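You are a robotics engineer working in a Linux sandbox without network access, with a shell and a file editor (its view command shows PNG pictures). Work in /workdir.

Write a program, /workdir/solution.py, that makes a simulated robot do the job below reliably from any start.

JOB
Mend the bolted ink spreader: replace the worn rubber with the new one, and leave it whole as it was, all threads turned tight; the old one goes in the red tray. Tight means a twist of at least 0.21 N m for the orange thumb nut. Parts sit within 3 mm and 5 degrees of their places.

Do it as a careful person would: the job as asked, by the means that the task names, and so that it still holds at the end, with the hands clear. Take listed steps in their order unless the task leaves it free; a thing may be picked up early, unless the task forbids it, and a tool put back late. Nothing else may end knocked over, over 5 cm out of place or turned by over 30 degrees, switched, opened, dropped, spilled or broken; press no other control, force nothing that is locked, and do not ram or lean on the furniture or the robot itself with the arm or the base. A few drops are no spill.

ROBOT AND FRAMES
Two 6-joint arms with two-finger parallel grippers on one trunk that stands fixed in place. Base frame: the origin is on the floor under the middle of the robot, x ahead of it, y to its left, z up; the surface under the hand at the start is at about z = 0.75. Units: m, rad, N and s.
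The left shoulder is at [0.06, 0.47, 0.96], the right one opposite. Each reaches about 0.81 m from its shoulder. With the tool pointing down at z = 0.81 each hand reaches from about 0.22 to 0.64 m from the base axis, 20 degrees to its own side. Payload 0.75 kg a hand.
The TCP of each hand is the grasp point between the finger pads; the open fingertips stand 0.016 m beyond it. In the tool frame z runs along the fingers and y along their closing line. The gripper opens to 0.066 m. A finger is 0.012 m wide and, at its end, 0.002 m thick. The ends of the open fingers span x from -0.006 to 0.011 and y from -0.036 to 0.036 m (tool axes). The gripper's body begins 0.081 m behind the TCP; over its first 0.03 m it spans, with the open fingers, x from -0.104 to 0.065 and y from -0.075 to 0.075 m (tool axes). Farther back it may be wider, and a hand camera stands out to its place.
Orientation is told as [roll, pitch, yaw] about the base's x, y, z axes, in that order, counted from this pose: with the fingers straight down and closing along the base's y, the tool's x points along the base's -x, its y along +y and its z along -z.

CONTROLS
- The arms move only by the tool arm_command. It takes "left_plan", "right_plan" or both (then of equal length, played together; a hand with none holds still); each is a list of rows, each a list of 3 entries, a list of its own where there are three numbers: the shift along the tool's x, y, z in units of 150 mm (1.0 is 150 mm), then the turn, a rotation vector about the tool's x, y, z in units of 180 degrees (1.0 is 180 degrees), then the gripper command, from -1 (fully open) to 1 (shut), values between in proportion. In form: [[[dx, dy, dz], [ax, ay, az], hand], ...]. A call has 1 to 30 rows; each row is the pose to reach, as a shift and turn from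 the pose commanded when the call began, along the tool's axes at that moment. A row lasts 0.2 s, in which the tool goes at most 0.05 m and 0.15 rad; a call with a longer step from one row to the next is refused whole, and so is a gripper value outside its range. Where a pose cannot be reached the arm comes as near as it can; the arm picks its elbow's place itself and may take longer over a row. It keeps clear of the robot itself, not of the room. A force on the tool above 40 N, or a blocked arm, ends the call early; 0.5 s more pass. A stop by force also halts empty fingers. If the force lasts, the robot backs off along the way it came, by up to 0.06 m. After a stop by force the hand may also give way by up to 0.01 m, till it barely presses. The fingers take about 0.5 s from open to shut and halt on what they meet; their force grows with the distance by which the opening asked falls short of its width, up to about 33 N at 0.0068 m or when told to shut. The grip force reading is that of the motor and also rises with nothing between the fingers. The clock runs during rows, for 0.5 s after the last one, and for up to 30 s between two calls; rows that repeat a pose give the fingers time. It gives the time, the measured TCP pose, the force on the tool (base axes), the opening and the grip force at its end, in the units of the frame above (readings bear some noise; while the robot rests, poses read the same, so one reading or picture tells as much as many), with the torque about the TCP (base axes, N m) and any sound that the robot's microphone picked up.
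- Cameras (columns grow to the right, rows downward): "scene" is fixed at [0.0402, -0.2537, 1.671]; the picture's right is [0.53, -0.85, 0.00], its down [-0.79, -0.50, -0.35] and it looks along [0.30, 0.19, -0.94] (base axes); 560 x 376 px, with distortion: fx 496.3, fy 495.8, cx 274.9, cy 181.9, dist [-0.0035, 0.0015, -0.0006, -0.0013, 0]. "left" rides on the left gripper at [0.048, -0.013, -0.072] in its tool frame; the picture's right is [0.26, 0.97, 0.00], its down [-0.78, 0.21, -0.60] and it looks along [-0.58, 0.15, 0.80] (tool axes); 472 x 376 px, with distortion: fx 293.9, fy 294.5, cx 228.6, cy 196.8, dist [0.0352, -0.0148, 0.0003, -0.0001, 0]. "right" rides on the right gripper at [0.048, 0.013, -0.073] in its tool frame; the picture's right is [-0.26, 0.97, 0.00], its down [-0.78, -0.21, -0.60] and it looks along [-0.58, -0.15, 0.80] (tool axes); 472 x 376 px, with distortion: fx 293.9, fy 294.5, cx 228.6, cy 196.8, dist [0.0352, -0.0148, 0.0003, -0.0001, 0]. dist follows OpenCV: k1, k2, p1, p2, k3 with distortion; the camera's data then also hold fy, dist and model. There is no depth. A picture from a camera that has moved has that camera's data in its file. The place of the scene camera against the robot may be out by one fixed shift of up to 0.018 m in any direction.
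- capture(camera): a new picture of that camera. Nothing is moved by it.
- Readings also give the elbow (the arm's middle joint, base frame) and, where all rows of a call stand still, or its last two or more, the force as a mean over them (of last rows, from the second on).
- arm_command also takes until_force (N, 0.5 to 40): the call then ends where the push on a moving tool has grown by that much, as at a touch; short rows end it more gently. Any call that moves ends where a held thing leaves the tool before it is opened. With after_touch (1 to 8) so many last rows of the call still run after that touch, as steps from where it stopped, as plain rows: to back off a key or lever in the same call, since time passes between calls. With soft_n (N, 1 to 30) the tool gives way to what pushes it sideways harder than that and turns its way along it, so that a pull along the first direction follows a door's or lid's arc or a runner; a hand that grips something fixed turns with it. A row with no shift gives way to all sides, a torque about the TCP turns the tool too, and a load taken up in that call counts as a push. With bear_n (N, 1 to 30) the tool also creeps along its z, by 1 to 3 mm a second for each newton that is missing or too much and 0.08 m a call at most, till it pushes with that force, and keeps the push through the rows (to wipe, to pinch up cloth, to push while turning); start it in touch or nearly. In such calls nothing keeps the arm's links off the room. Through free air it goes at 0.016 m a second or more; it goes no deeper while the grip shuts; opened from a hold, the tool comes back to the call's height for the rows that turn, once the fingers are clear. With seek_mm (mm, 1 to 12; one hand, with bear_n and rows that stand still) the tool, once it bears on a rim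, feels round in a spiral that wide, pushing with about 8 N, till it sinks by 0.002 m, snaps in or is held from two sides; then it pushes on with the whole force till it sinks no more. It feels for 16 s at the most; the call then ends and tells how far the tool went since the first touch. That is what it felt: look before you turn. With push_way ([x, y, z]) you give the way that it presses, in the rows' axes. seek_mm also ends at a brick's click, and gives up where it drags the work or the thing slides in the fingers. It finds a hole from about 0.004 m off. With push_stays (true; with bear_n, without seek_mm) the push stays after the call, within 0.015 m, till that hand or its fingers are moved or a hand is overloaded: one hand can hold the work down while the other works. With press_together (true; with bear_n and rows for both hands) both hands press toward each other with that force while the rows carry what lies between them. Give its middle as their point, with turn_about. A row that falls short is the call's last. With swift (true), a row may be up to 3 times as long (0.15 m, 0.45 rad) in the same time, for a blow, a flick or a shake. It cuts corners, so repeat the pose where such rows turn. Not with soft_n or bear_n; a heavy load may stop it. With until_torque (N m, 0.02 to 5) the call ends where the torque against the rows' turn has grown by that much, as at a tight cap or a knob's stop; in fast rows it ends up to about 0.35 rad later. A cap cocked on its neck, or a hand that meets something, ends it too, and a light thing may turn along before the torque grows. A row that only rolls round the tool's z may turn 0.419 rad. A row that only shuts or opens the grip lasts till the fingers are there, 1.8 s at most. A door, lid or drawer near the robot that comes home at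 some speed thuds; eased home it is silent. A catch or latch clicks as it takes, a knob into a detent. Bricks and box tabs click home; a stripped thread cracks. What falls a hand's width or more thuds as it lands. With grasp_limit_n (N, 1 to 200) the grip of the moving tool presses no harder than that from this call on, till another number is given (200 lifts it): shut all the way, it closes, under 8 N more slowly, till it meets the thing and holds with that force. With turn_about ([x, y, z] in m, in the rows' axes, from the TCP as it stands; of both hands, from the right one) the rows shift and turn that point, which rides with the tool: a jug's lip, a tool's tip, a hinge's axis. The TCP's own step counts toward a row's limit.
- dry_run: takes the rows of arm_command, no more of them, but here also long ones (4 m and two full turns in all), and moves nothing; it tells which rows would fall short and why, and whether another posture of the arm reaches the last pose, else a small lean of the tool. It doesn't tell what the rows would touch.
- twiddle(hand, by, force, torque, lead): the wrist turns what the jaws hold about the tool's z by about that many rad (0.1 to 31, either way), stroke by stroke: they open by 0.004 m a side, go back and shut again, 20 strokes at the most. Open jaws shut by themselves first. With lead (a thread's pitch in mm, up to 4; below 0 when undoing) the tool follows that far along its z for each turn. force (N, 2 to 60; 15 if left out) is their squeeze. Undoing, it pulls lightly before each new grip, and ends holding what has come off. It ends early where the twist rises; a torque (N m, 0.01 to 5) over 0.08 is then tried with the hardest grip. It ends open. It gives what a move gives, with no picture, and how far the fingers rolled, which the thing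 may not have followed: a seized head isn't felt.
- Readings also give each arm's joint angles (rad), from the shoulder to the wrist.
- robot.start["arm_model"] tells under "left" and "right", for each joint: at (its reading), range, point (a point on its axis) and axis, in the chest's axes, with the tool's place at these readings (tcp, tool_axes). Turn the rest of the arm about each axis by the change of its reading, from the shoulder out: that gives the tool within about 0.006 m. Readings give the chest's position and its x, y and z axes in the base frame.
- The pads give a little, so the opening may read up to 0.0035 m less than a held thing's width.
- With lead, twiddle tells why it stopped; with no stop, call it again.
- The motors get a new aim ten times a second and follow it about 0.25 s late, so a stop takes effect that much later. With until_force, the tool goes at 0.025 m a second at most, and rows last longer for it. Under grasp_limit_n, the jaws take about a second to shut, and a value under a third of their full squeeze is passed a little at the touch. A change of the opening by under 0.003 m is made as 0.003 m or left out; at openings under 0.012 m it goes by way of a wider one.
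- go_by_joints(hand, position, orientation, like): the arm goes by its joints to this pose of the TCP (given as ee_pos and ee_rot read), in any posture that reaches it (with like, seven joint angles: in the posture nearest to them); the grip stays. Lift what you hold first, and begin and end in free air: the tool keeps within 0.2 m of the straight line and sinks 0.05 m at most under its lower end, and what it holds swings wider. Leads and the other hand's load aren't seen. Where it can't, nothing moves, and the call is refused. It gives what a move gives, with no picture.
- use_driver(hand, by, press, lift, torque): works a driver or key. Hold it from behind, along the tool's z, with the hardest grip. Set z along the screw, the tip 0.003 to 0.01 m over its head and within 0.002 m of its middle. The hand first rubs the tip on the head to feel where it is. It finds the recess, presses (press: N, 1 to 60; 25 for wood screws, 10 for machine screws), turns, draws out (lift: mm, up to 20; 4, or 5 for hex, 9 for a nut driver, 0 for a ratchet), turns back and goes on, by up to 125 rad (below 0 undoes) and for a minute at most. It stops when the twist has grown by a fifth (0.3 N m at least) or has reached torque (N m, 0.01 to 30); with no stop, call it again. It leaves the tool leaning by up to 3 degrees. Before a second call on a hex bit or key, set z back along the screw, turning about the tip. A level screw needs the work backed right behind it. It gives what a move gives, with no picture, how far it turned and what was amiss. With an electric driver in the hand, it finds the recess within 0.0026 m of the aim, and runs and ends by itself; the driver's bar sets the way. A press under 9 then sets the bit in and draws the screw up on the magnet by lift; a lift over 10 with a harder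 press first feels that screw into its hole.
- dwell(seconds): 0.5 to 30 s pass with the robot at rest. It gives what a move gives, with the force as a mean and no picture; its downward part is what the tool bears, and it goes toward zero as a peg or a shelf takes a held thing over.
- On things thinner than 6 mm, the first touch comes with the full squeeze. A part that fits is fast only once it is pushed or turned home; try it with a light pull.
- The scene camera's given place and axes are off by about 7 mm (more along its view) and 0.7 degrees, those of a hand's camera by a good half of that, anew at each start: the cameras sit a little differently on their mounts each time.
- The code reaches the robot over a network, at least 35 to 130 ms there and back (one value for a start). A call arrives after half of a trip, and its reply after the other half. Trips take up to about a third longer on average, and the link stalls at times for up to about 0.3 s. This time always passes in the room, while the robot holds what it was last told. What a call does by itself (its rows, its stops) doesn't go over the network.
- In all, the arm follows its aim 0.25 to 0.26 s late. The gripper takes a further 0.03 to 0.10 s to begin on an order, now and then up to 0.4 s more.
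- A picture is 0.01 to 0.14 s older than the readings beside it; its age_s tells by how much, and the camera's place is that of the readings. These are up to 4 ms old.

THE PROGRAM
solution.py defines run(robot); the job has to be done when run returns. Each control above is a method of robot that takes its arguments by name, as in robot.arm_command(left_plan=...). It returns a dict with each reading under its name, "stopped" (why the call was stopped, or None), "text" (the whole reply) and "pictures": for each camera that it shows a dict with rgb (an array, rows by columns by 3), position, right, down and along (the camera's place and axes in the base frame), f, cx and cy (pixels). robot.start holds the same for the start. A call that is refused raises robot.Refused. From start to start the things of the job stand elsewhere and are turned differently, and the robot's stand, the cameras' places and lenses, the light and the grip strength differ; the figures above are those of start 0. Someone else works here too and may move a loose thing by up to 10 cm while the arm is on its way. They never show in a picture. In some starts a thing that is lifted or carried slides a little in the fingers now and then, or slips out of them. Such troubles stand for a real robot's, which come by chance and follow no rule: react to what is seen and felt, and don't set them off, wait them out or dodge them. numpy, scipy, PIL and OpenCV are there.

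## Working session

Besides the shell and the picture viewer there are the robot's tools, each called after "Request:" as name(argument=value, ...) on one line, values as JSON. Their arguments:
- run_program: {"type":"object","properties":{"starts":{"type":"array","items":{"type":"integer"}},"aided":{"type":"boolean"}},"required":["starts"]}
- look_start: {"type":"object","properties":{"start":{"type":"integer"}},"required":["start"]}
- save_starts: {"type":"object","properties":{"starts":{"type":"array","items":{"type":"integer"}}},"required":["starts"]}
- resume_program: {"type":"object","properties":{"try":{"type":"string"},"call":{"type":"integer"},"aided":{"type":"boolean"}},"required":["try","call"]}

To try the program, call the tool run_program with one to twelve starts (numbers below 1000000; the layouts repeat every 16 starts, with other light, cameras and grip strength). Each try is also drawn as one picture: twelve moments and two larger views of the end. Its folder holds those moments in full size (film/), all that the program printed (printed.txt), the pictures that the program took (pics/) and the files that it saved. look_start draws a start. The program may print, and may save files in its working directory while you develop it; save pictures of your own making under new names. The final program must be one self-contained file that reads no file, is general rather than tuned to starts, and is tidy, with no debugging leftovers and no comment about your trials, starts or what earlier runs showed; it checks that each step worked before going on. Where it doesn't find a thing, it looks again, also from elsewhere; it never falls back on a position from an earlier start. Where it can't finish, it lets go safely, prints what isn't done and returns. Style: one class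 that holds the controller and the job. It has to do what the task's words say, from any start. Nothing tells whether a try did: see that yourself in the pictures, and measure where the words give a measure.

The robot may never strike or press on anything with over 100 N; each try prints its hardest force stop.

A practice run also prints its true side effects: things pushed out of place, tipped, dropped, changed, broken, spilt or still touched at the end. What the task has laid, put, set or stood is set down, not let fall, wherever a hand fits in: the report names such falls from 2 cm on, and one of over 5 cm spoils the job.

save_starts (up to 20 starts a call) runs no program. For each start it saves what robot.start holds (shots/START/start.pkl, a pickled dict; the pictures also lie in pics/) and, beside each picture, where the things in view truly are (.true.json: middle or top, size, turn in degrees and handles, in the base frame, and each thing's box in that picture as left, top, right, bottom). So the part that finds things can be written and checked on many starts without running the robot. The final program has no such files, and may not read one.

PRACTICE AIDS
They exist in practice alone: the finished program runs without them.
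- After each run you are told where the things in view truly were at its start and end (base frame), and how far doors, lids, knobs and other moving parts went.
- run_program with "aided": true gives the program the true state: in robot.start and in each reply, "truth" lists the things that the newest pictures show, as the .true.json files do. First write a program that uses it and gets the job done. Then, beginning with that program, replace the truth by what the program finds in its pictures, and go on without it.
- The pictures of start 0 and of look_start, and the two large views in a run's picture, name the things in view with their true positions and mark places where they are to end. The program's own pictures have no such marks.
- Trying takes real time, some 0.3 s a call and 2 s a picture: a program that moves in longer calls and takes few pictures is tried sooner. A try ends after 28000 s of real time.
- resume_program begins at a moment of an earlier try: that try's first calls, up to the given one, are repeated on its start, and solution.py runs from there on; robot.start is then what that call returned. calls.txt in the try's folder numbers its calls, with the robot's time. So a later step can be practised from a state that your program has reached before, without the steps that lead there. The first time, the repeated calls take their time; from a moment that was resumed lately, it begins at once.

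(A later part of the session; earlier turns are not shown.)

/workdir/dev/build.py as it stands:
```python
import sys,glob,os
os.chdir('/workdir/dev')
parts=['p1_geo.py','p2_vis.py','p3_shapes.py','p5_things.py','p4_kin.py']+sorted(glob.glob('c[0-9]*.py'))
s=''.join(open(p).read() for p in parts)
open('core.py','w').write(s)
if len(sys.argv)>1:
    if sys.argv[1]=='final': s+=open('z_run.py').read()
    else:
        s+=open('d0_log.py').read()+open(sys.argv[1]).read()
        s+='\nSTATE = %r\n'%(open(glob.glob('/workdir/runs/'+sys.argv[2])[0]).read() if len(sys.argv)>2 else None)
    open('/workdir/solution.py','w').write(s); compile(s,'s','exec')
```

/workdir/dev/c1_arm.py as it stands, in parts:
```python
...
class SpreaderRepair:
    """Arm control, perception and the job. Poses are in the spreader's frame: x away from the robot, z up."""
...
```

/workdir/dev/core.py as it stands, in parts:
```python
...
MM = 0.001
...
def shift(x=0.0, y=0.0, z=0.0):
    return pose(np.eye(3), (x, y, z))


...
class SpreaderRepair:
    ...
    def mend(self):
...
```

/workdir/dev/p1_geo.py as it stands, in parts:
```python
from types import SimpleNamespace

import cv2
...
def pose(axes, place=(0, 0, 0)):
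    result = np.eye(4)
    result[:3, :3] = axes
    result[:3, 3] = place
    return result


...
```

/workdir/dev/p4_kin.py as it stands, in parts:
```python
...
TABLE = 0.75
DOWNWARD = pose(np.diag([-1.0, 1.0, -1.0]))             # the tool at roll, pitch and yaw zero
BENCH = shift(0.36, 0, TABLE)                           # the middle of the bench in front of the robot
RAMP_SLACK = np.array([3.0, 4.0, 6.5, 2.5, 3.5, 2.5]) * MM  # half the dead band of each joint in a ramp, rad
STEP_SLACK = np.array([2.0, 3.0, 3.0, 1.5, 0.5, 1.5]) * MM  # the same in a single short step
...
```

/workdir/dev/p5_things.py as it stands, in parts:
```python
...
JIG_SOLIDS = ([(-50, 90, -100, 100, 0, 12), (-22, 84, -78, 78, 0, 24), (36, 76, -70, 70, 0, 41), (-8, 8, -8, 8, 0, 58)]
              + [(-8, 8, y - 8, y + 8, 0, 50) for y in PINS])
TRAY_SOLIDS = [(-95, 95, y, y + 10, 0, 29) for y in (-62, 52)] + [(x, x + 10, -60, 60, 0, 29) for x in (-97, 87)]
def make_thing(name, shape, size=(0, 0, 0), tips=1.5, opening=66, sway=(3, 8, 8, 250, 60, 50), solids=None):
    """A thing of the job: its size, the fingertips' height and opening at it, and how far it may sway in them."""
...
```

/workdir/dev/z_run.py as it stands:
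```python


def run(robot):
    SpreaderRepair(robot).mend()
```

```bash
cd /workdir; ls runs | tail -15; ls runs/021_start39 | head -30; grep -n "TROUBLE\|MARK\|PLAN\|sight spreader" runs/021_start39/dev.txt | sed -n 1,80p | cut -c1-200; sed -n 195,212p runs/021_start39/calls.txt | cut -c1-150
```

```text
017_start26
017_start27
017_start28
017_start29
017_start31
021_start22
021_start29
021_start34
021_start38
021_start39
021_start46
021_start59
021_start60
021_start71
021_start74
calls.txt
dev.txt
film
film.png
fits.pkl
log.pkl
pics
printed.txt
solution.py
state_s01_0.txt
state_s02_19.txt
state_s03_68.txt
state_s04_70.txt
state_s05_99.txt
state_s06_102.txt
state_s07_135.txt
state_s08_227.txt
state_s09_229.txt
1:[0 0s] MARK s01
4:[3 32s]   sight spreader 0.86 0.63 0.83 [89.96 25.58  0.82] [-2.94 -1.17  1.44] err [89.24 28.07  1.69] tilt 0
7:[7 46s]   sight spreader 0.93 0.93 1.00 [ 3.08 17.75  1.93] [ 1.16  0.68 -1.01] err [ 3.46 16.54  1.85] tilt 0
9:[9 50s]   sight spreader 0.90 0.90 0.81 [1.09 1.95 1.09] [-0.15 -0.48 -0.37] err [0.8  1.83 1.65] tilt 0
11:[11 56s]   sight spreader 0.90 0.90 1.00 [-0.33  0.34 -1.05] [ 0.16  0.41 -0.06] err [-0.09  0.21 -0.97] tilt 0
15:[14 65s]   sight spreader 0.94 0.91 1.00 [5.22 1.54 2.16] [-2.43 -1.58 -0.25] err [4.3  2.83 3.27] tilt 0
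17:[16 70s]   sight spreader 0.93 0.87 1.00 [-1.14 -1.87 -0.02] [-0.35  0.37  0.05] err [-0.93 -1.65  0.08] tilt 0
19:[19 81s]   sight spreader 0.94 0.92 1.00 [ 0.94 -0.51 -0.09] [-0.08  0.34  0.07] err [ 1.14 -0.42  0.02] tilt 0
21:[19 81s] MARK s02
56:[58 165s]   sight spreader 0.93 0.45 0.87 [-0.24 -0.76 -0.55] [0.32 0.46 0.5 ] err [ 0.03 -0.67 -0.5 ] tilt 0
68:[68 180s] MARK s03
70:[70 184s]   sight spreader 0.91 0.78 0.96 [ 0.12 -0.89  0.99] [-0.09  0.21  0.76] err [ 0.24 -0.43  1.17] tilt 0
71:[70 184s] MARK s04
72:[70 184s] PLAN clamp bar -> bench ('left', array([ 0. ,  3. , 17.5]), array([ 0.,  0., -1.]), array([-0., -1.,  0.]))
93:[99 225s] MARK s05
95:[102 237s]   sight spreader 0.82 0.75 1.00 [ 0.92 -0.18 -0.43] [-0.34  0.38  0.72] err [ 1.14  0.41 -0.34] tilt 0
96:[102 237s] MARK s06
100:[106 248s] PLAN worn rubber -> red tray ('right', array([ 0.  , -2.83, 19.33]), array([ 0.  ,  0.35, -0.94]), array([-0.  , -0.94, -0.35]))
124:[135 297s] MARK s07
128:[138 305s] PLAN new rubber -> spreader ('left', array([ 0. ,  3. , 17.5]), array([ 0.,  0., -1.]), array([-0., -1.,  0.]))
130:[140 309s]   sight spreader 0.92 0.92 0.85 [ 0.44  0.61 -0.84] [-0.1   0.21  0.01] err [-0.43 -0.33 -0.66] tilt 0
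143:[152 335s]   sight spreader 0.94 0.54 1.00 [ 1.13 -0.78 -0.36] [-0.23  0.09 -0.25] err [ 0.18 -1.78 -0.11] tilt 0
145:[153 338s] TROUBLE the left arm was stopped: stopped in row 6 (left hand): the held thing left the tool; the commanded pose is now the measured one
158:[167 386s] PLAN new rubber -> spreader ('left', array([ 0. ,  3. , 17.5]), array([ 0.,  0., -1.]), array([-0., -1.,  0.]))
160:[169 392s]   sight spreader 0.66 0.66 0.85 [ 0.09  1.13 -2.4 ] [-0.08  0.2  -0.02] err [-0.8   1.16 -2.21] tilt 0
166:[175 404s] TROUBLE the left arm was stopped: stopped in row 5 (left hand): the force on the tool passed its limit at 42 N (the readings are from after the stop); the commanded pose is now the meas
170:[180 413s] PLAN new rubber -> spreader ('left', array([ 0. ,  3. , 17.5]), array([ 0.,  0., -1.]), array([-0., -1.,  0.]))
172:[182 416s]   sight spreader 0.68 0.68 0.96 [ 0.48  0.26 -0.91] [ 0.02  0.13 -0.04] err [-0.45  0.23 -0.68] tilt 0
180:[194 435s] TROUBLE the new rubber is not between the fingers
184:[199 444s] PLAN new rubber -> spreader ('left', array([ 0. ,  3. , 17.5]), array([ 0.,  0., -1.]), array([-0., -1.,  0.]))
186:[201 446s]   sight spreader 0.92 0.92 0.96 [0.01 1.5  4.39] [ 4.1  -0.13  0.74] err [-0.05 -0.48 -0.31] tilt 4
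188:[203 451s]   sight spreader 0.83 0.83 1.00 [-0.28  1.84  4.57] [3.88 0.56 0.8 ] err [ 0.06  0.03 -0.5 ] tilt 4
189:[203 451s] TROUBLE the handle is out of reach
190:[205 454s] PLAN new rubber -> spreader ('left', array([ 0. , -3. , 17.5]), array([ 0.,  0., -1.]), array([-0.,  1.,  0.]))
192:[207 455s]   sight spreader 0.83 0.83 1.00 [-0.24  2.03  4.48] [3.9  0.47 0.78] err [ 0.04  0.19 -0.54] tilt 4
194:[209 461s]   sight spreader 0.93 0.93 1.00 [0.27 1.5  6.1 ] [ 4.09 -0.17  0.74] err [ 0.19 -0.48  1.42] tilt 4
195:[209 461s] TROUBLE the handle is out of reach
196:[211 464s] PLAN new rubber -> spreader ('left', array([ 0. ,  3. , 17.5]), array([ 0.,  0., -1.]), array([-0., -1.,  0.]))
198:[213 465s]   sight spreader 0.95 0.95 0.96 [0.12 1.56 4.55] [ 4.09 -0.03  0.76] err [ 0.12 -0.41 -0.2 ] tilt 4
200:[215 471s]   sight spreader 0.80 0.80 1.00 [-0.52  1.75  4.5 ] [3.93 0.48 0.75] err [-0.23 -0.12 -0.52] tilt 4
201:[215 471s] TROUBLE the handle is out of reach
202:[217 474s] PLAN new rubber -> spreader ('left', array([ 0. , -3. , 17.5]), array([ 0.,  0., -1.]), array([-0.,  1.,  0.]))
204:[219 475s]   sight spreader 0.83 0.83 1.00 [-0.28  1.69  4.57] [3.9  0.49 0.78] err [ 0.01 -0.15 -0.46] tilt 4
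206:[221 481s]   sight spreader 0.93 0.93 1.00 [0.04 1.66 4.86] [ 4.1  -0.17  0.7 ] err [-0.05 -0.35  0.17] tilt 4
207:[221 481s] TROUBLE the handle is out of reach
208:[223 484s] PLAN new rubber -> spreader ('left', array([ 0. ,  3. , 17.5]), array([ 0.,  0., -1.]), array([-0., -1.,  0.]))
210:[225 486s]   sight spreader 0.94 0.94 0.96 [-0.32  1.97  4.78] [ 4.2  -0.03  0.79] err [-0.33 -0.04  0.02] tilt 4
212:[227 491s]   sight spreader 0.80 0.80 1.00 [-0.14  1.89  4.46] [3.89 0.48 0.74] err [ 0.14  0.04 -0.56] tilt 4
213:[227 491s] TROUBLE the handle is out of reach
214:[227 491s] MARK s08
216:[229 496s] MARK s09
195 436.0 s arm_command
196 437.4 s arm_command
197 439.5 s arm_command
198 443.7 s arm_command
199 443.9 s capture
200 445.9 s arm_command
201 446.0 s capture
202 450.9 s arm_command
203 451.1 s capture
204 452.5 s arm_command
205 453.7 s arm_command
206 455.4 s arm_command
207 455.5 s capture
208 460.9 s arm_command
209 461.0 s capture
210 462.5 s arm_command
211 463.7 s arm_command
212 465.4 s arm_command
```

```bash
cd /workdir/dev; cat > e21.py <<'EOF'
def experiment(x):
    fresh = SpreaderRepair(SimpleNamespace(start={**x.robot.start, **{k: v for k, v in START.items()}})) if False else None
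    for name, solids in (('spreader', JIG_SOLIDS), ('tray', TRAY_SOLIDS)):
        getattr(x, name).solids = np.array(solids) * MM
    for name, size in (('nut', (27, 27, 16)), ('bar', (24, 140, 10)), ('worn', (46, 140, 9)), ('new', (46, 140, 9)), ('handle', (40, 140, 16))):
        getattr(x, name).solids = make_thing('', None, size).solids
    x.working = x.arms['left']; x.new.sure = False; x.new.frame = shift(-.045, .004, .012)
    x.mend()
EOF
sed -i '/fresh = /d' e21.py; python3 build.py e21.py '021_start39/state_s07*' && echo ok
```

```text
ok
```

Request:
resume_program(try="021_start39", call=205, aided=true)

```text
start 39: the program ran to its end; ended at 809 s after 203 calls; force stops 1, the hardest at 42 N; side effects: none; picture: runs/022_start39/film.png
truly, at the start (base frame, m): new rubber middle [0.396, 0.272, 0.77], turned 68.0 degrees; clamp bar middle [0.455, 0.04, 0.789], turned -90.0 degrees; orange thumb nut middle [0.455, 0.04, 0.802], turned -90.0 degrees; worn rubber middle [0.444, 0.04, 0.779], turned -90.0 degrees; red tray top [0.436, -0.19, 0.754], turned -72.0 degrees; spares board middle [0.436, 0.278, 0.758], turned -91.0 degrees; spreader handle middle [0.486, 0.04, 0.783], turned -90.0 degrees; spreader jig middle [0.475, 0.04, 0.762], turned -90.0 degrees; red tray middle [0.436, -0.19, 0.764], turned -72.0 degrees; spreader leaflet middle [0.685, 0.01, 0.883], turned -90.0 degrees; foam offcut middle [0.685, 0.294, 0.752], its own corners [[0.608, 0.375, 0.752], [0.595, 0.232, 0.752], [0.759, 0.237, 0.752], [0.776, 0.334, 0.752]], 100% lying open; flowered cloth middle [0.693, 0.362, 0.753], its own corners [[0.585, 0.475, 0.753], [0.575, 0.272, 0.751], [0.789, 0.33, 0.756], [0.765, 0.422, 0.752]], 100% lying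 open; cloth scrap middle [0.576, 0.458, 0.751], its own corners [[0.549, 0.504, 0.751], [0.554, 0.441, 0.751], [0.593, 0.414, 0.751], [0.613, 0.474, 0.751]], 100% lying open; rubber band middle [0.509, -0.381, 0.751], turned -90.0 degrees; cord offcut middle [0.561, -0.382, 0.752]
truly, at the end (base frame, m): new rubber middle [0.445, 0.04, 0.779], turned -91.0 degrees; clamp bar middle [0.455, 0.04, 0.789], turned -91.0 degrees; orange thumb nut middle [0.455, 0.04, 0.802], turned -96.0 degrees; worn rubber middle [0.434, -0.19, 0.758], turned -161.0 degrees; red tray top [0.436, -0.19, 0.754], turned -72.0 degrees; cardboard sheet middle [0.425, -0.54, 0.752], turned -90.0 degrees; masking tape wad middle [0.482, -0.515, 0.758], turned -115.0 degrees; spares board middle [0.437, 0.278, 0.758], turned -91.0 degrees; rubber band middle [0.509, -0.381, 0.751], turned -90.0 degrees; rubber band middle [0.53, -0.455, 0.754], turned -90.0 degrees; rubber band middle [0.532, -0.451, 0.752], turned -90.0 degrees; rubber band middle [0.539, -0.45, 0.755], turned -90.0 degrees; rubber band middle [0.538, -0.449, 0.751], turned -90.0 degrees; bottle cap middle [0.604, -0.553, 0.89], turned -162.0 degrees; cardboard disc middle [0.533, -0.51, 0.751], turned -90.0 degrees; cord offcut middle [0.561, -0.382, 0.752]
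The spreader is mended and the worn rubber lies in the red tray.
calls 338 clock 808.7 real 784
```

```bash
cd /workdir; sed -n 1,75p runs/022_start39/dev.txt | cut -c1-190
```

```text
[136 456s] move [-45.  74. 205.] l [-1.48  0.33  1.75 -3.24  2.57  2.35] q6 0.74 F [-0.5  0.5 -1.6] M [-0.01 -0.1  -0.03] w 39.7 0.1
[137 456s]   sight new rubber 0.91 0.91 1.00 [-43.44   4.41  15.97] [ -0.44 -13.61   5.39] err [0.5  0.39 1.35] tilt 14
[137 456s] PLAN new rubber -> spreader ('left', array([ 0. ,  3. , 17.5]), array([ 0.,  0., -1.]), array([-0., -1.,  0.]))
[138 458s] move [ 12.  29. 119.] l [ 2.08  1.07  0.42  1.17  0.34 -1.91] q6 1.03 F [ 3.3 -2.8  0.4] M [0.08 0.05 0.  ] w 39.7 0.1
[139 458s]   sight spreader 0.83 0.83 1.00 [-0.32  2.43  5.67] [ 4.03 -0.12  0.68] err [-0.38  0.46  0.96] tilt 4
[140 464s] move [  2.   0. 125.] l [-2.66 -2.04 -5.74  3.65  3.27 -6.75] q6 -0.85 F [ 6.3 -8.   0. ] M [0.08 0.01 0.01] w 39.7 0.1
[141 464s]   sight spreader 0.94 0.93 0.90 [-0.24  1.97  4.36] [ 4.15 -0.08  0.73] err [-0.27 -0.05 -0.37] tilt 4
[143 469s] move [56.  6. 84.] l [ 0.99  0.55 -3.    1.67  6.68  1.25] q6 -2.31 F [ 7.2 -7.   0.2] M [ 0.03  0.04 -0.03] w 51.7 0.2
[149 478s] settle x6 l [-0.75  0.69 -2.53  4.15  3.85  0.74] q6 -2.31 F [ 7.6 -6.7 -0.5] M [0.02 0.05 0.01] w 51.7 0.1
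[150 480s] move [56.  6. 52.] l [-0.41 -0.15  3.46 -0.15  2.53 -1.36] q6 -2.30 F [-3.7  3.5 -0.6] M [-0.08 -0.03  0.05] w 51.7 0.1
[151 482s] shut l [55.44  5.01 57.91] q6 -2.31 F [-5.3  5.5 -0.7] M [-0.05 -0.09 -0.02] w 39.8 9.0
[152 484s] move [56.  3. 52.] l [ 0.48  1.63 -0.06  1.34  3.63 -5.69] q6 -2.29 F [ 1.2 -1.1  2.9] M [ 0.08  0.22 -0.06] w 39.8 9.1
[154 488s] move [57.  2. 86.] l [-0.64  0.18 -0.59  0.26  0.49  2.  ] q6 -2.30 F [-2.3  3.1 -0.6] M [-0.06 -0.1  -0.01] w 51.8 0.1
[156 499s] move [  2.  -0. 123.] l [-0.04 -0.05 -2.45 -1.35 -3.11  1.87] q6 2.55 F [ 0.7 -0.7 -1.7] M [-0.02 -0.07 -0.01] w 51.8 0.1
[157 499s]   sight spreader 0.95 0.95 1.00 [ 1.2  -1.12 -0.58] [-0.06  0.13 -0.18] err [ 0.28 -0.18 -0.35] tilt 0
[159 512s] move [-47.  -3.  91.] l [-0.28 -0.17  0.19  1.26 -3.06 -1.07] q6 -2.76 F [ 0.   1.2 -0.5] M [-0.07 -0.05  0.  ] w 51.8 0.1
[160 512s]   sight new rubber 0.94 0.80 1.00 [-43.41   2.23  14.75] [ -0.64 -14.24   5.59] err [ 0.48 -1.78  0.12] tilt 14
[162 515s] move [-51.   5.  45.] l [ 0.89 -0.41  1.75 -3.07 -4.83  2.77] q6 -2.81 F [-0.7  0.4 -0.3] M [0.12 0.02 0.01] w 61.8 0.0
[162 515s] settle x0 l [ 0.89 -0.41  1.75 -3.07 -4.83  2.77] q6 -2.81 F [-0.7  0.4 -0.3] M [0.12 0.02 0.01] w 61.8 0.0
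[163 517s] move [-48.   5.  32.] l [ 0.27 -0.84  1.52 -1.38 -1.87 -6.48] q6 -2.80 F [ 2.  -2.5  1.6] M [ 0.08 -0.03  0.04] w 61.8 0.0
[168 524s] settle x5 l [ 0.26 -0.67  1.34 -2.74 -2.69  4.2 ] q6 -2.81 F [0.  0.1 3.1] M [-0.08 -0.17 -0.03] w 61.9 0.0
[169 524s]   sight new rubber 0.97 0.68 1.00 [-43.27   1.44  14.54] [ -0.68 -14.48   5.56] err [ 0.61 -2.56 -0.1 ] tilt 14
[170 526s] shut l [-46.8    5.67  32.8 ] q6 -2.81 F [ 1.6 -2.   7.7] M [0.06 0.13 0.01] w 43.8 32.8
[171 529s] move [-47.   6.  95.] l [-1.86  1.67 -9.85 12.38 13.39  0.38] q6 -2.77 F [ 2.1 -2.  -1.1] M [-0.06 -0.01 -0.06] w 43.8 32.8
[172 530s] move [-47.   6.  95.] l [-0.12  1.21 -0.88  3.18  1.7   4.89] q6 -2.77 F [ 2.1 -2.7 -1.3] M [0.05 0.08 0.03] w 43.8 32.6
[173 530s]   held new rubber 0.92 0.59 [ 3.63 -0.16 18.89] up [ -0.35   2.61 -57.24] err [ 0.98 -1.66  0.52] tilt 17
[174 533s] move [-39.  22. 147.] l [ 0.96  0.7   1.86 -1.14 -1.31 -6.29] q6 -2.45 F [ 1.2 -1.2 -0.5] M [ 0.05  0.09 -0.01] w 43.8 32.5
[175 533s]   held new rubber 0.97 0.61 [ 3.59 -0.17 18.91] up [ -0.32   2.63 -57.24] err [ 0.26 -0.3  -0.66] tilt 0
[175 533s]   sight spreader 0.95 0.43 0.93 [-0.47 -1.92  0.08] [-0.31  0.07 -0.1 ] err [-0.43 -0.79  0.34] tilt 0
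[176 536s] move [-11.   2.  83.] l [-1.1  -1.25 -0.59 -0.18  2.11  1.29] q6 -2.44 F [ 1.  -1.4 -0.9] M [ 0.09  0.05 -0.02] w 43.8 32.4
[177 537s] move [-11.   2.  77.] l [-0.32 -0.5  -0.3   0.66 -3.5  -0.57] q6 -2.44 F [ 0.  -0.5 -0.3] M [-0.04  0.    0.01] w 43.8 32.5
[178 539s] settle x1 l [-0.22 -0.29 -0.97 -0.05 -2.42 -3.08] q6 -2.44 F [ 4.5 -4.8 -0.8] M [ 0.11  0.01 -0.02] w 43.8 32.2
[188 553s]    trace (-0.4 -0.2 31.5) (0.4 -0.1 32.1) (-0.3 1.1 22.2) (0.2 1.1 20.4) (1.2 -0.3 16.0) (-0.3 0.5 14.4) (0.1 0.0 12.5) (0.2 -0.0 6.9) (0.8 -0.4 6.0) (1.0 -0.4 4.3)
[188 553s] creep [-11.   2.  42.] None l [ 1.04 -0.45  4.33 -1.3  -1.08  0.76] q6 -2.44 F [-5.4  8.3  1.7] M [-0.17 -0.08  0.01] w 43.7 32.4
[190 556s] move [-9. -0. 87.] l [-0.9   1.44 -7.19 13.84  6.28  1.11] q6 -2.44 F [ 4.1 -5.2 -1.4] M [0.08 0.03 0.01] w 61.8 0.0
[191 558s] move [-9. -0. 87.] l [-1.56 -0.05 -4.04  1.16  6.77  0.01] q6 -2.44 F [ 6.2 -7.5 -0.6] M [ 0.07  0.02 -0.04] w 61.8 0.0
[192 558s]   sight new rubber 0.88 0.61 1.00 [-10.59  -2.42  24.89] [ 0.05 -0.43  0.64] err [-0.62 -0.43  0.39] tilt 0
[192 558s] MARK s08
[192 558s] PLAN clamp bar -> spreader ('left', array([ 0. ,  3. , 17.5]), array([ 0.,  0., -1.]), array([-0., -1.,  0.]))
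[193 561s] move [-19. -23. 125.] l [ 1.32  0.26  4.59 -1.06 -8.99 -1.12] q6 -1.69 F [ 4.3 -5.7  0.6] M [0.11 0.04 0.02] w 61.8 0.0
[194 561s]   sight spreader 0.83 0.77 1.00 [ 1.19 -2.15  1.36] [-0.68 -1.29  0.61] err [ 0.43 -0.42  2.34] tilt 0
[195 564s] move [-98. -33.  84.] l [-2.04 -0.98 -1.02  1.71  1.84 -0.51] q6 -2.60 F [ 1.3 -2.1 -1.7] M [0.   0.03 0.02] w 61.8 0.1
[196 564s]   sight clamp bar 0.95 0.85 1.00 [-98.85 -24.93   0.24] [-0.2   0.12 -0.13] err [ 0.16 -2.91  0.24] tilt 0
[198 568s] move [-99. -22.  32.] l [ 2.08  0.57  2.75 -6.67 -2.78  2.38] q6 -2.59 F [ 2.5 -2.3 -0.1] M [ 0.09  0.   -0.01] w 39.7 0.2
[200 571s] settle x2 l [ 0.29 -0.57  0.26 -5.4  -1.44 -2.96] q6 -2.58 F [ 0.5 -1.4  0.2] M [ 0.07  0.04 -0.02] w 39.7 0.0
[201 573s] move [-99. -22.  18.] l [-0.05  1.22 -1.43  5.48  1.4   5.01] q6 -2.59 F [-1.6  1.6  0.2] M [-0.1  -0.04  0.01] w 39.7 0.1
[202 574s] settle x1 l [ 0.27  0.19 -0.98  1.37 -0.96 -0.61] q6 -2.59 F [ 2.5 -2.6 -1.1] M [0.07 0.09 0.01] w 39.7 0.0
[203 574s]   sight clamp bar 0.96 0.74 1.00 [-99.09 -25.53  -0.21] [-0.05  0.1  -0.22] err [-0.08 -3.53 -0.21] tilt 0
[204 576s] shut l [-98.86 -21.9   16.81] q6 -2.59 F [ 0.3  0.3 -0.9] M [-0.04  0.01  0.03] w 23.7 33.4
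[205 579s] move [-99. -22.  87.] l [-0.16  2.   -2.37  4.6   2.33  3.15] q6 -2.59 F [ 1.5  0.3 -1.6] M [-0.07 -0.01  0.  ] w 23.7 33.3
[206 579s]   held clamp bar 0.90 0.62 [ 3.75 -0.05 17.06] up [  0.11   0.66 -57.3 ] err [-0.07 -1.63 -0.34] tilt 0
[207 581s] move [-30.  22. 145.] l [ 0.41 -0.96  2.73 -7.8   4.27 -3.37] q6 -2.44 F [ 0.5 -2.4 -0.6] M [0.06 0.06 0.01] w 23.7 33.6
[208 581s]   held clamp bar 0.92 0.64 [ 3.73  0.03 17.09] up [  0.16   0.52 -57.3 ] err [-0.53  0.33 -0.27] tilt 1
[208 581s]   sight spreader 0.71 0.28 0.88 [-0.38 -1.57 -0.14] [-0.19 -0.11 -0.14] err [-0.45 -0.54  0.22] tilt 0
[209 584s] move [-0.  2. 81.] l [-0.35 -1.07 -2.34  4.48  0.92 -0.48] q6 -2.42 F [ 2.1 -1.4 -0.9] M [ 0.02 -0.05  0.02] w 23.7 33.5
[210 586s] move [-0.  2. 75.] l [-1.88  0.51 -3.42  6.72  6.47 -3.04] q6 -2.42 F [-2.2  2.3 -1.9] M [-0.03 -0.11  0.  ] w 23.7 33.3
[218 597s] settle x8 l [-0.3   1.15 -0.26  5.82  2.59 -1.12] q6 -2.42 F [-3.4  4.1 -0.5] M [-0.09 -0.03 -0.02] w 23.7 33.5
[228 612s]    trace (1.1 -1.0 26.7) (-0.8 0.7 24.6) (0.0 0.8 24.9) (0.6 0.0 20.8) (1.1 -1.0 20.4) (1.0 -0.7 18.6) (-0.7 1.0 6.7) (-0.4 0.0 2.2) (-0.6 0.8 3.8) (-0.3 -0.1 1.8)
[228 612s] creep [-0.  2. 49.] None l [-0.29 -0.06  1.76 -1.71 -1.    3.37] q6 -2.42 F [-4.9  6.6 -0.6] M [-0.01 -0.07 -0.02] w 23.7 33.4
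[230 615s] move [ 1.  2. 86.] l [-0.24 -0.07 -2.1   1.53  6.08 -5.36] q6 -2.42 F [ 2.3 -2.3 -0.8] M [-0.02 -0.13  0.01] w 39.7 0.0
[231 615s]   sight clamp bar 0.94 0.71 1.00 [-0.18 -1.52 33.6 ] [ 0.16 -0.58  0.09] err [-0.23 -0.53 -0.4 ] tilt 0
[231 615s] MARK s09
[231 615s] PLAN thumb nut -> spreader ('left', array([ 0.,  0., 19.]), array([ 0.,  0., -1.]), array([-0.71, -0.71,  0.  ]))
[233 626s] move [  2.  -1. 131.] l [ 0.52  0.44  4.75 -3.63 -5.92 -1.02] q6 2.55 F [ 3.3 -4.3 -0.1] M [ 0.09  0.05 -0.02] w 39.7 0.0
[234 626s]   sight spreader 0.88 0.82 1.00 [ 1.24 -1.21  0.02] [-0.71 -1.09  0.48] err [ 0.6  -0.53  0.9 ] tilt 0
[236 638s] move [-101.   65.   84.] l [ 1.25 -0.75  1.5  -3.73 -4.27  2.12] q6 -2.50 F [ 0.9 -1.6 -0.8] M [ 0.07 -0.02 -0.02] w 39.7 0.0
[237 638s]   sight thumb nut 0.94 0.94 1.00 [-101.55   75.04    0.68] [ 0.42  0.57 45.12] err [ 0.54 -2.98  0.68] tilt 0
[239 641s] move [-101.   75.   34.] l [-0.2   1.49  2.16  3.73  3.11  2.13] q6 -2.48 F [-2.3  2.6 -0.3] M [-0.08 -0.04  0.02] w 43.5 0.1
[240 643s] settle x1 l [-0.43 -0.03 -0.5   0.89  1.25 -0.86] q6 -2.47 F [-0.8  0.6  0.5] M [ 0.04  0.01 -0.01] w 43.5 0.1
[241 644s] move [-101.   75.   20.] l [ 1.6  -1.1   1.15 -2.57 -7.04 -1.85] q6 -2.48 F [ 0.1  1.  -0.5] M [-0.06 -0.06  0.  ] w 43.5 0.2
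[242 646s] settle x1 l [-0.07 -0.05  0.33 -0.52 -0.3  -2.26] q6 -2.47 F [-1.2  1.4  0.3] M [-0.09 -0.04  0.03] w 43.5 0.0
[243 646s]   sight thumb nut 0.92 0.92 1.00 [-101.81   74.63   -0.5 ] [ 0.11  0.37 44.86] err [ 0.24 -3.36 -0.5 ] tilt 0
[244 648s] shut l [-101.07   74.04   20.18] q6 -2.47 F [ 0.8 -0.9  0.3] M [0.05 0.03 0.02] w 25.9 13.4
[245 651s] move [-101.   74.   91.] l [-0.98  1.03 -2.75  3.86  6.12 -2.04] q6 -2.47 F [-0.6 -1.3 -0.7] M [-0.04 -0.07  0.  ] w 25.9 12.0
[246 651s]   held thumb nut 0.96 0.77 [-2.77  0.23 20.93] up [  0.17   0.75 -57.29] err [ 0.41 -3.15  0.14] tilt 0
```

View /workdir/runs/022_start39/film.png

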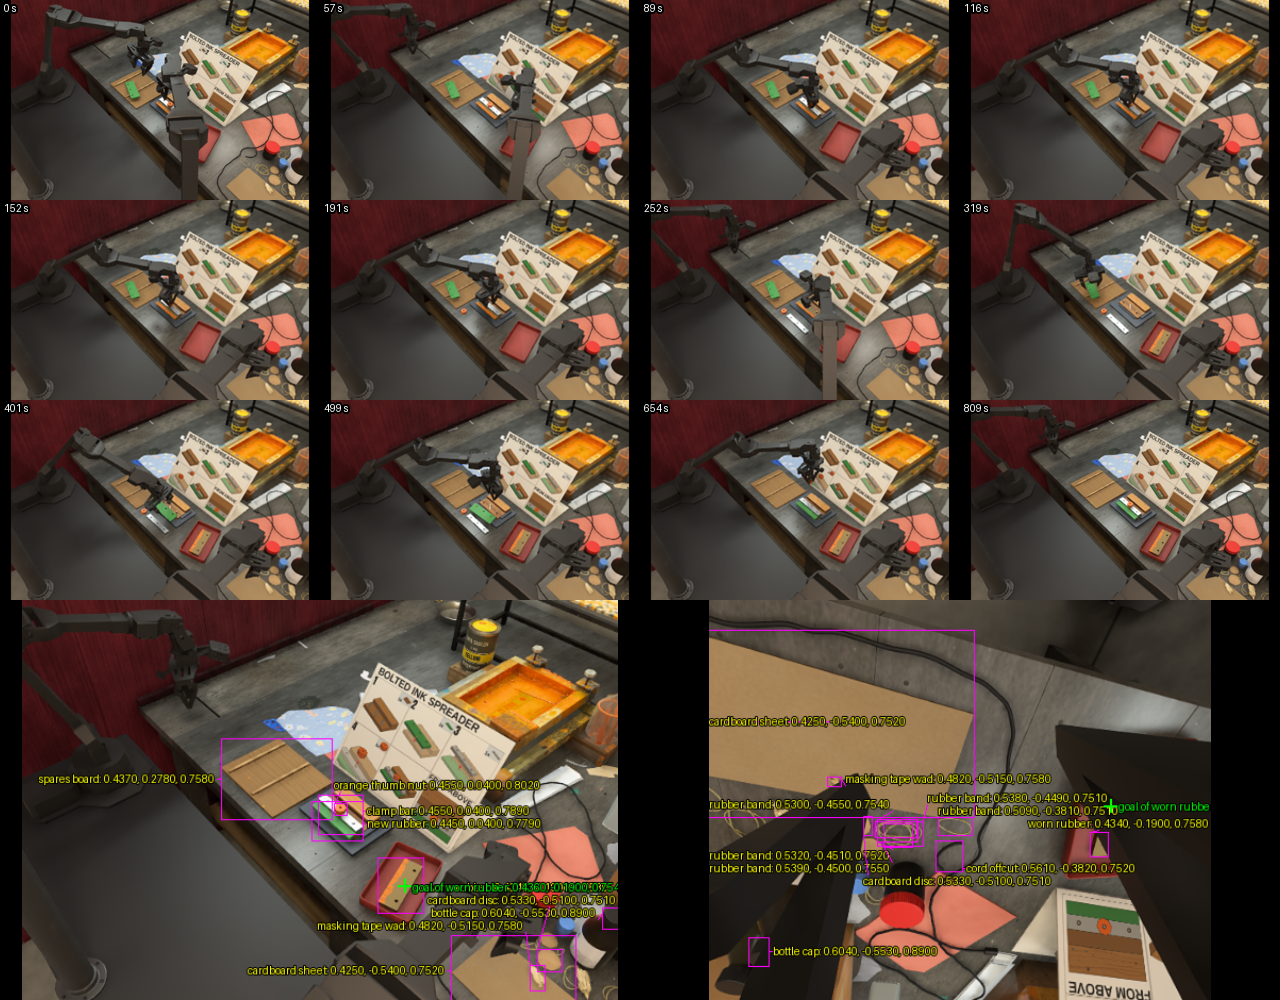

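```bash
cd /workdir/dev; mkdir -p ../bak/ctx7a; cp p*.py c[0-9]*.py z_run.py ../bak/ctx7a/
python3 - <<'EOF'
import re
def sub(f,a,b):
    s=open(f).read(); assert s.count(a)==1,(f,a,s.count(a)); open(f,'w').write(s.replace(a,b))
sub('p1_geo.py','from types import SimpleNamespace\n','''"""Mend the bolted ink spreader: nut off, bar off, worn rubber to the red tray, new rubber on, bar on, nut tight.

Things are found by laying their edges on the cameras' pictures. Each arm's model is first fitted to views of the
spreader, every part is measured in the hand that holds it, and every step is checked and begun anew after a mishap.
"""
from types import SimpleNamespace
''')
sub('p4_kin.py','''DOWNWARD = pose(np.diag([-1.0, 1.0, -1.0]))             # the tool at roll, pitch and yaw zero
BENCH = shift(0.36, 0, TABLE)                           # the middle of the bench in front of the robot
''','''DOWNWARD = pose(np.diag([-1.0, 1.0, -1.0]))                 # the tool at roll, pitch and yaw zero
BENCH = shift(0.36, 0, TABLE)                               # the middle of the bench in front of the robot
''')
EOF
python3 build.py final; cd ..; awk 'length>120{print FILENAME": "FNR}' solution.py; python3 -m pyflakes solution.py 2>&1 | head; python3 - <<'EOF'
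import ast,re,collections
s=open('/workdir/solution.py').read(); t=ast.parse(s)
names=[n.name for n in ast.walk(t) if isinstance(n,ast.FunctionDef)]+[x.id for n in t.body if isinstance(n,ast.Assign) for tt in n.targets for x in ast.walk(tt) if isinstance(x,ast.Name)]
print([n for n in names if len(re.findall(r'\b'+n+r'\b',s))<2]); print(len(s.splitlines()))
EOF
grep -n "^# ----\|    # ----" solution.py
```

```text
python3.13: No module named pyflakes
['run', '__init__']
1380
16:# ---------------------------------------------------------------- geometry
75:# ---------------------------------------------------------------- pictures
322:# ---------------------------------------------------------------- shapes (sizes in mm)
494:# ---------------------------------------------------------------- arm model
623:# ---------------------------------------------------------------- the job
660:    # ------------------------------------------------------------ readings
697:    # ------------------------------------------------------------ motion
832:    # ------------------------------------------------------------ looking
978:    # ------------------------------------------------------------ handling
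1183:    # ------------------------------------------------------------ the nut
1275:    # ------------------------------------------------------------ the handle
1313:    # ------------------------------------------------------------ the whole
```

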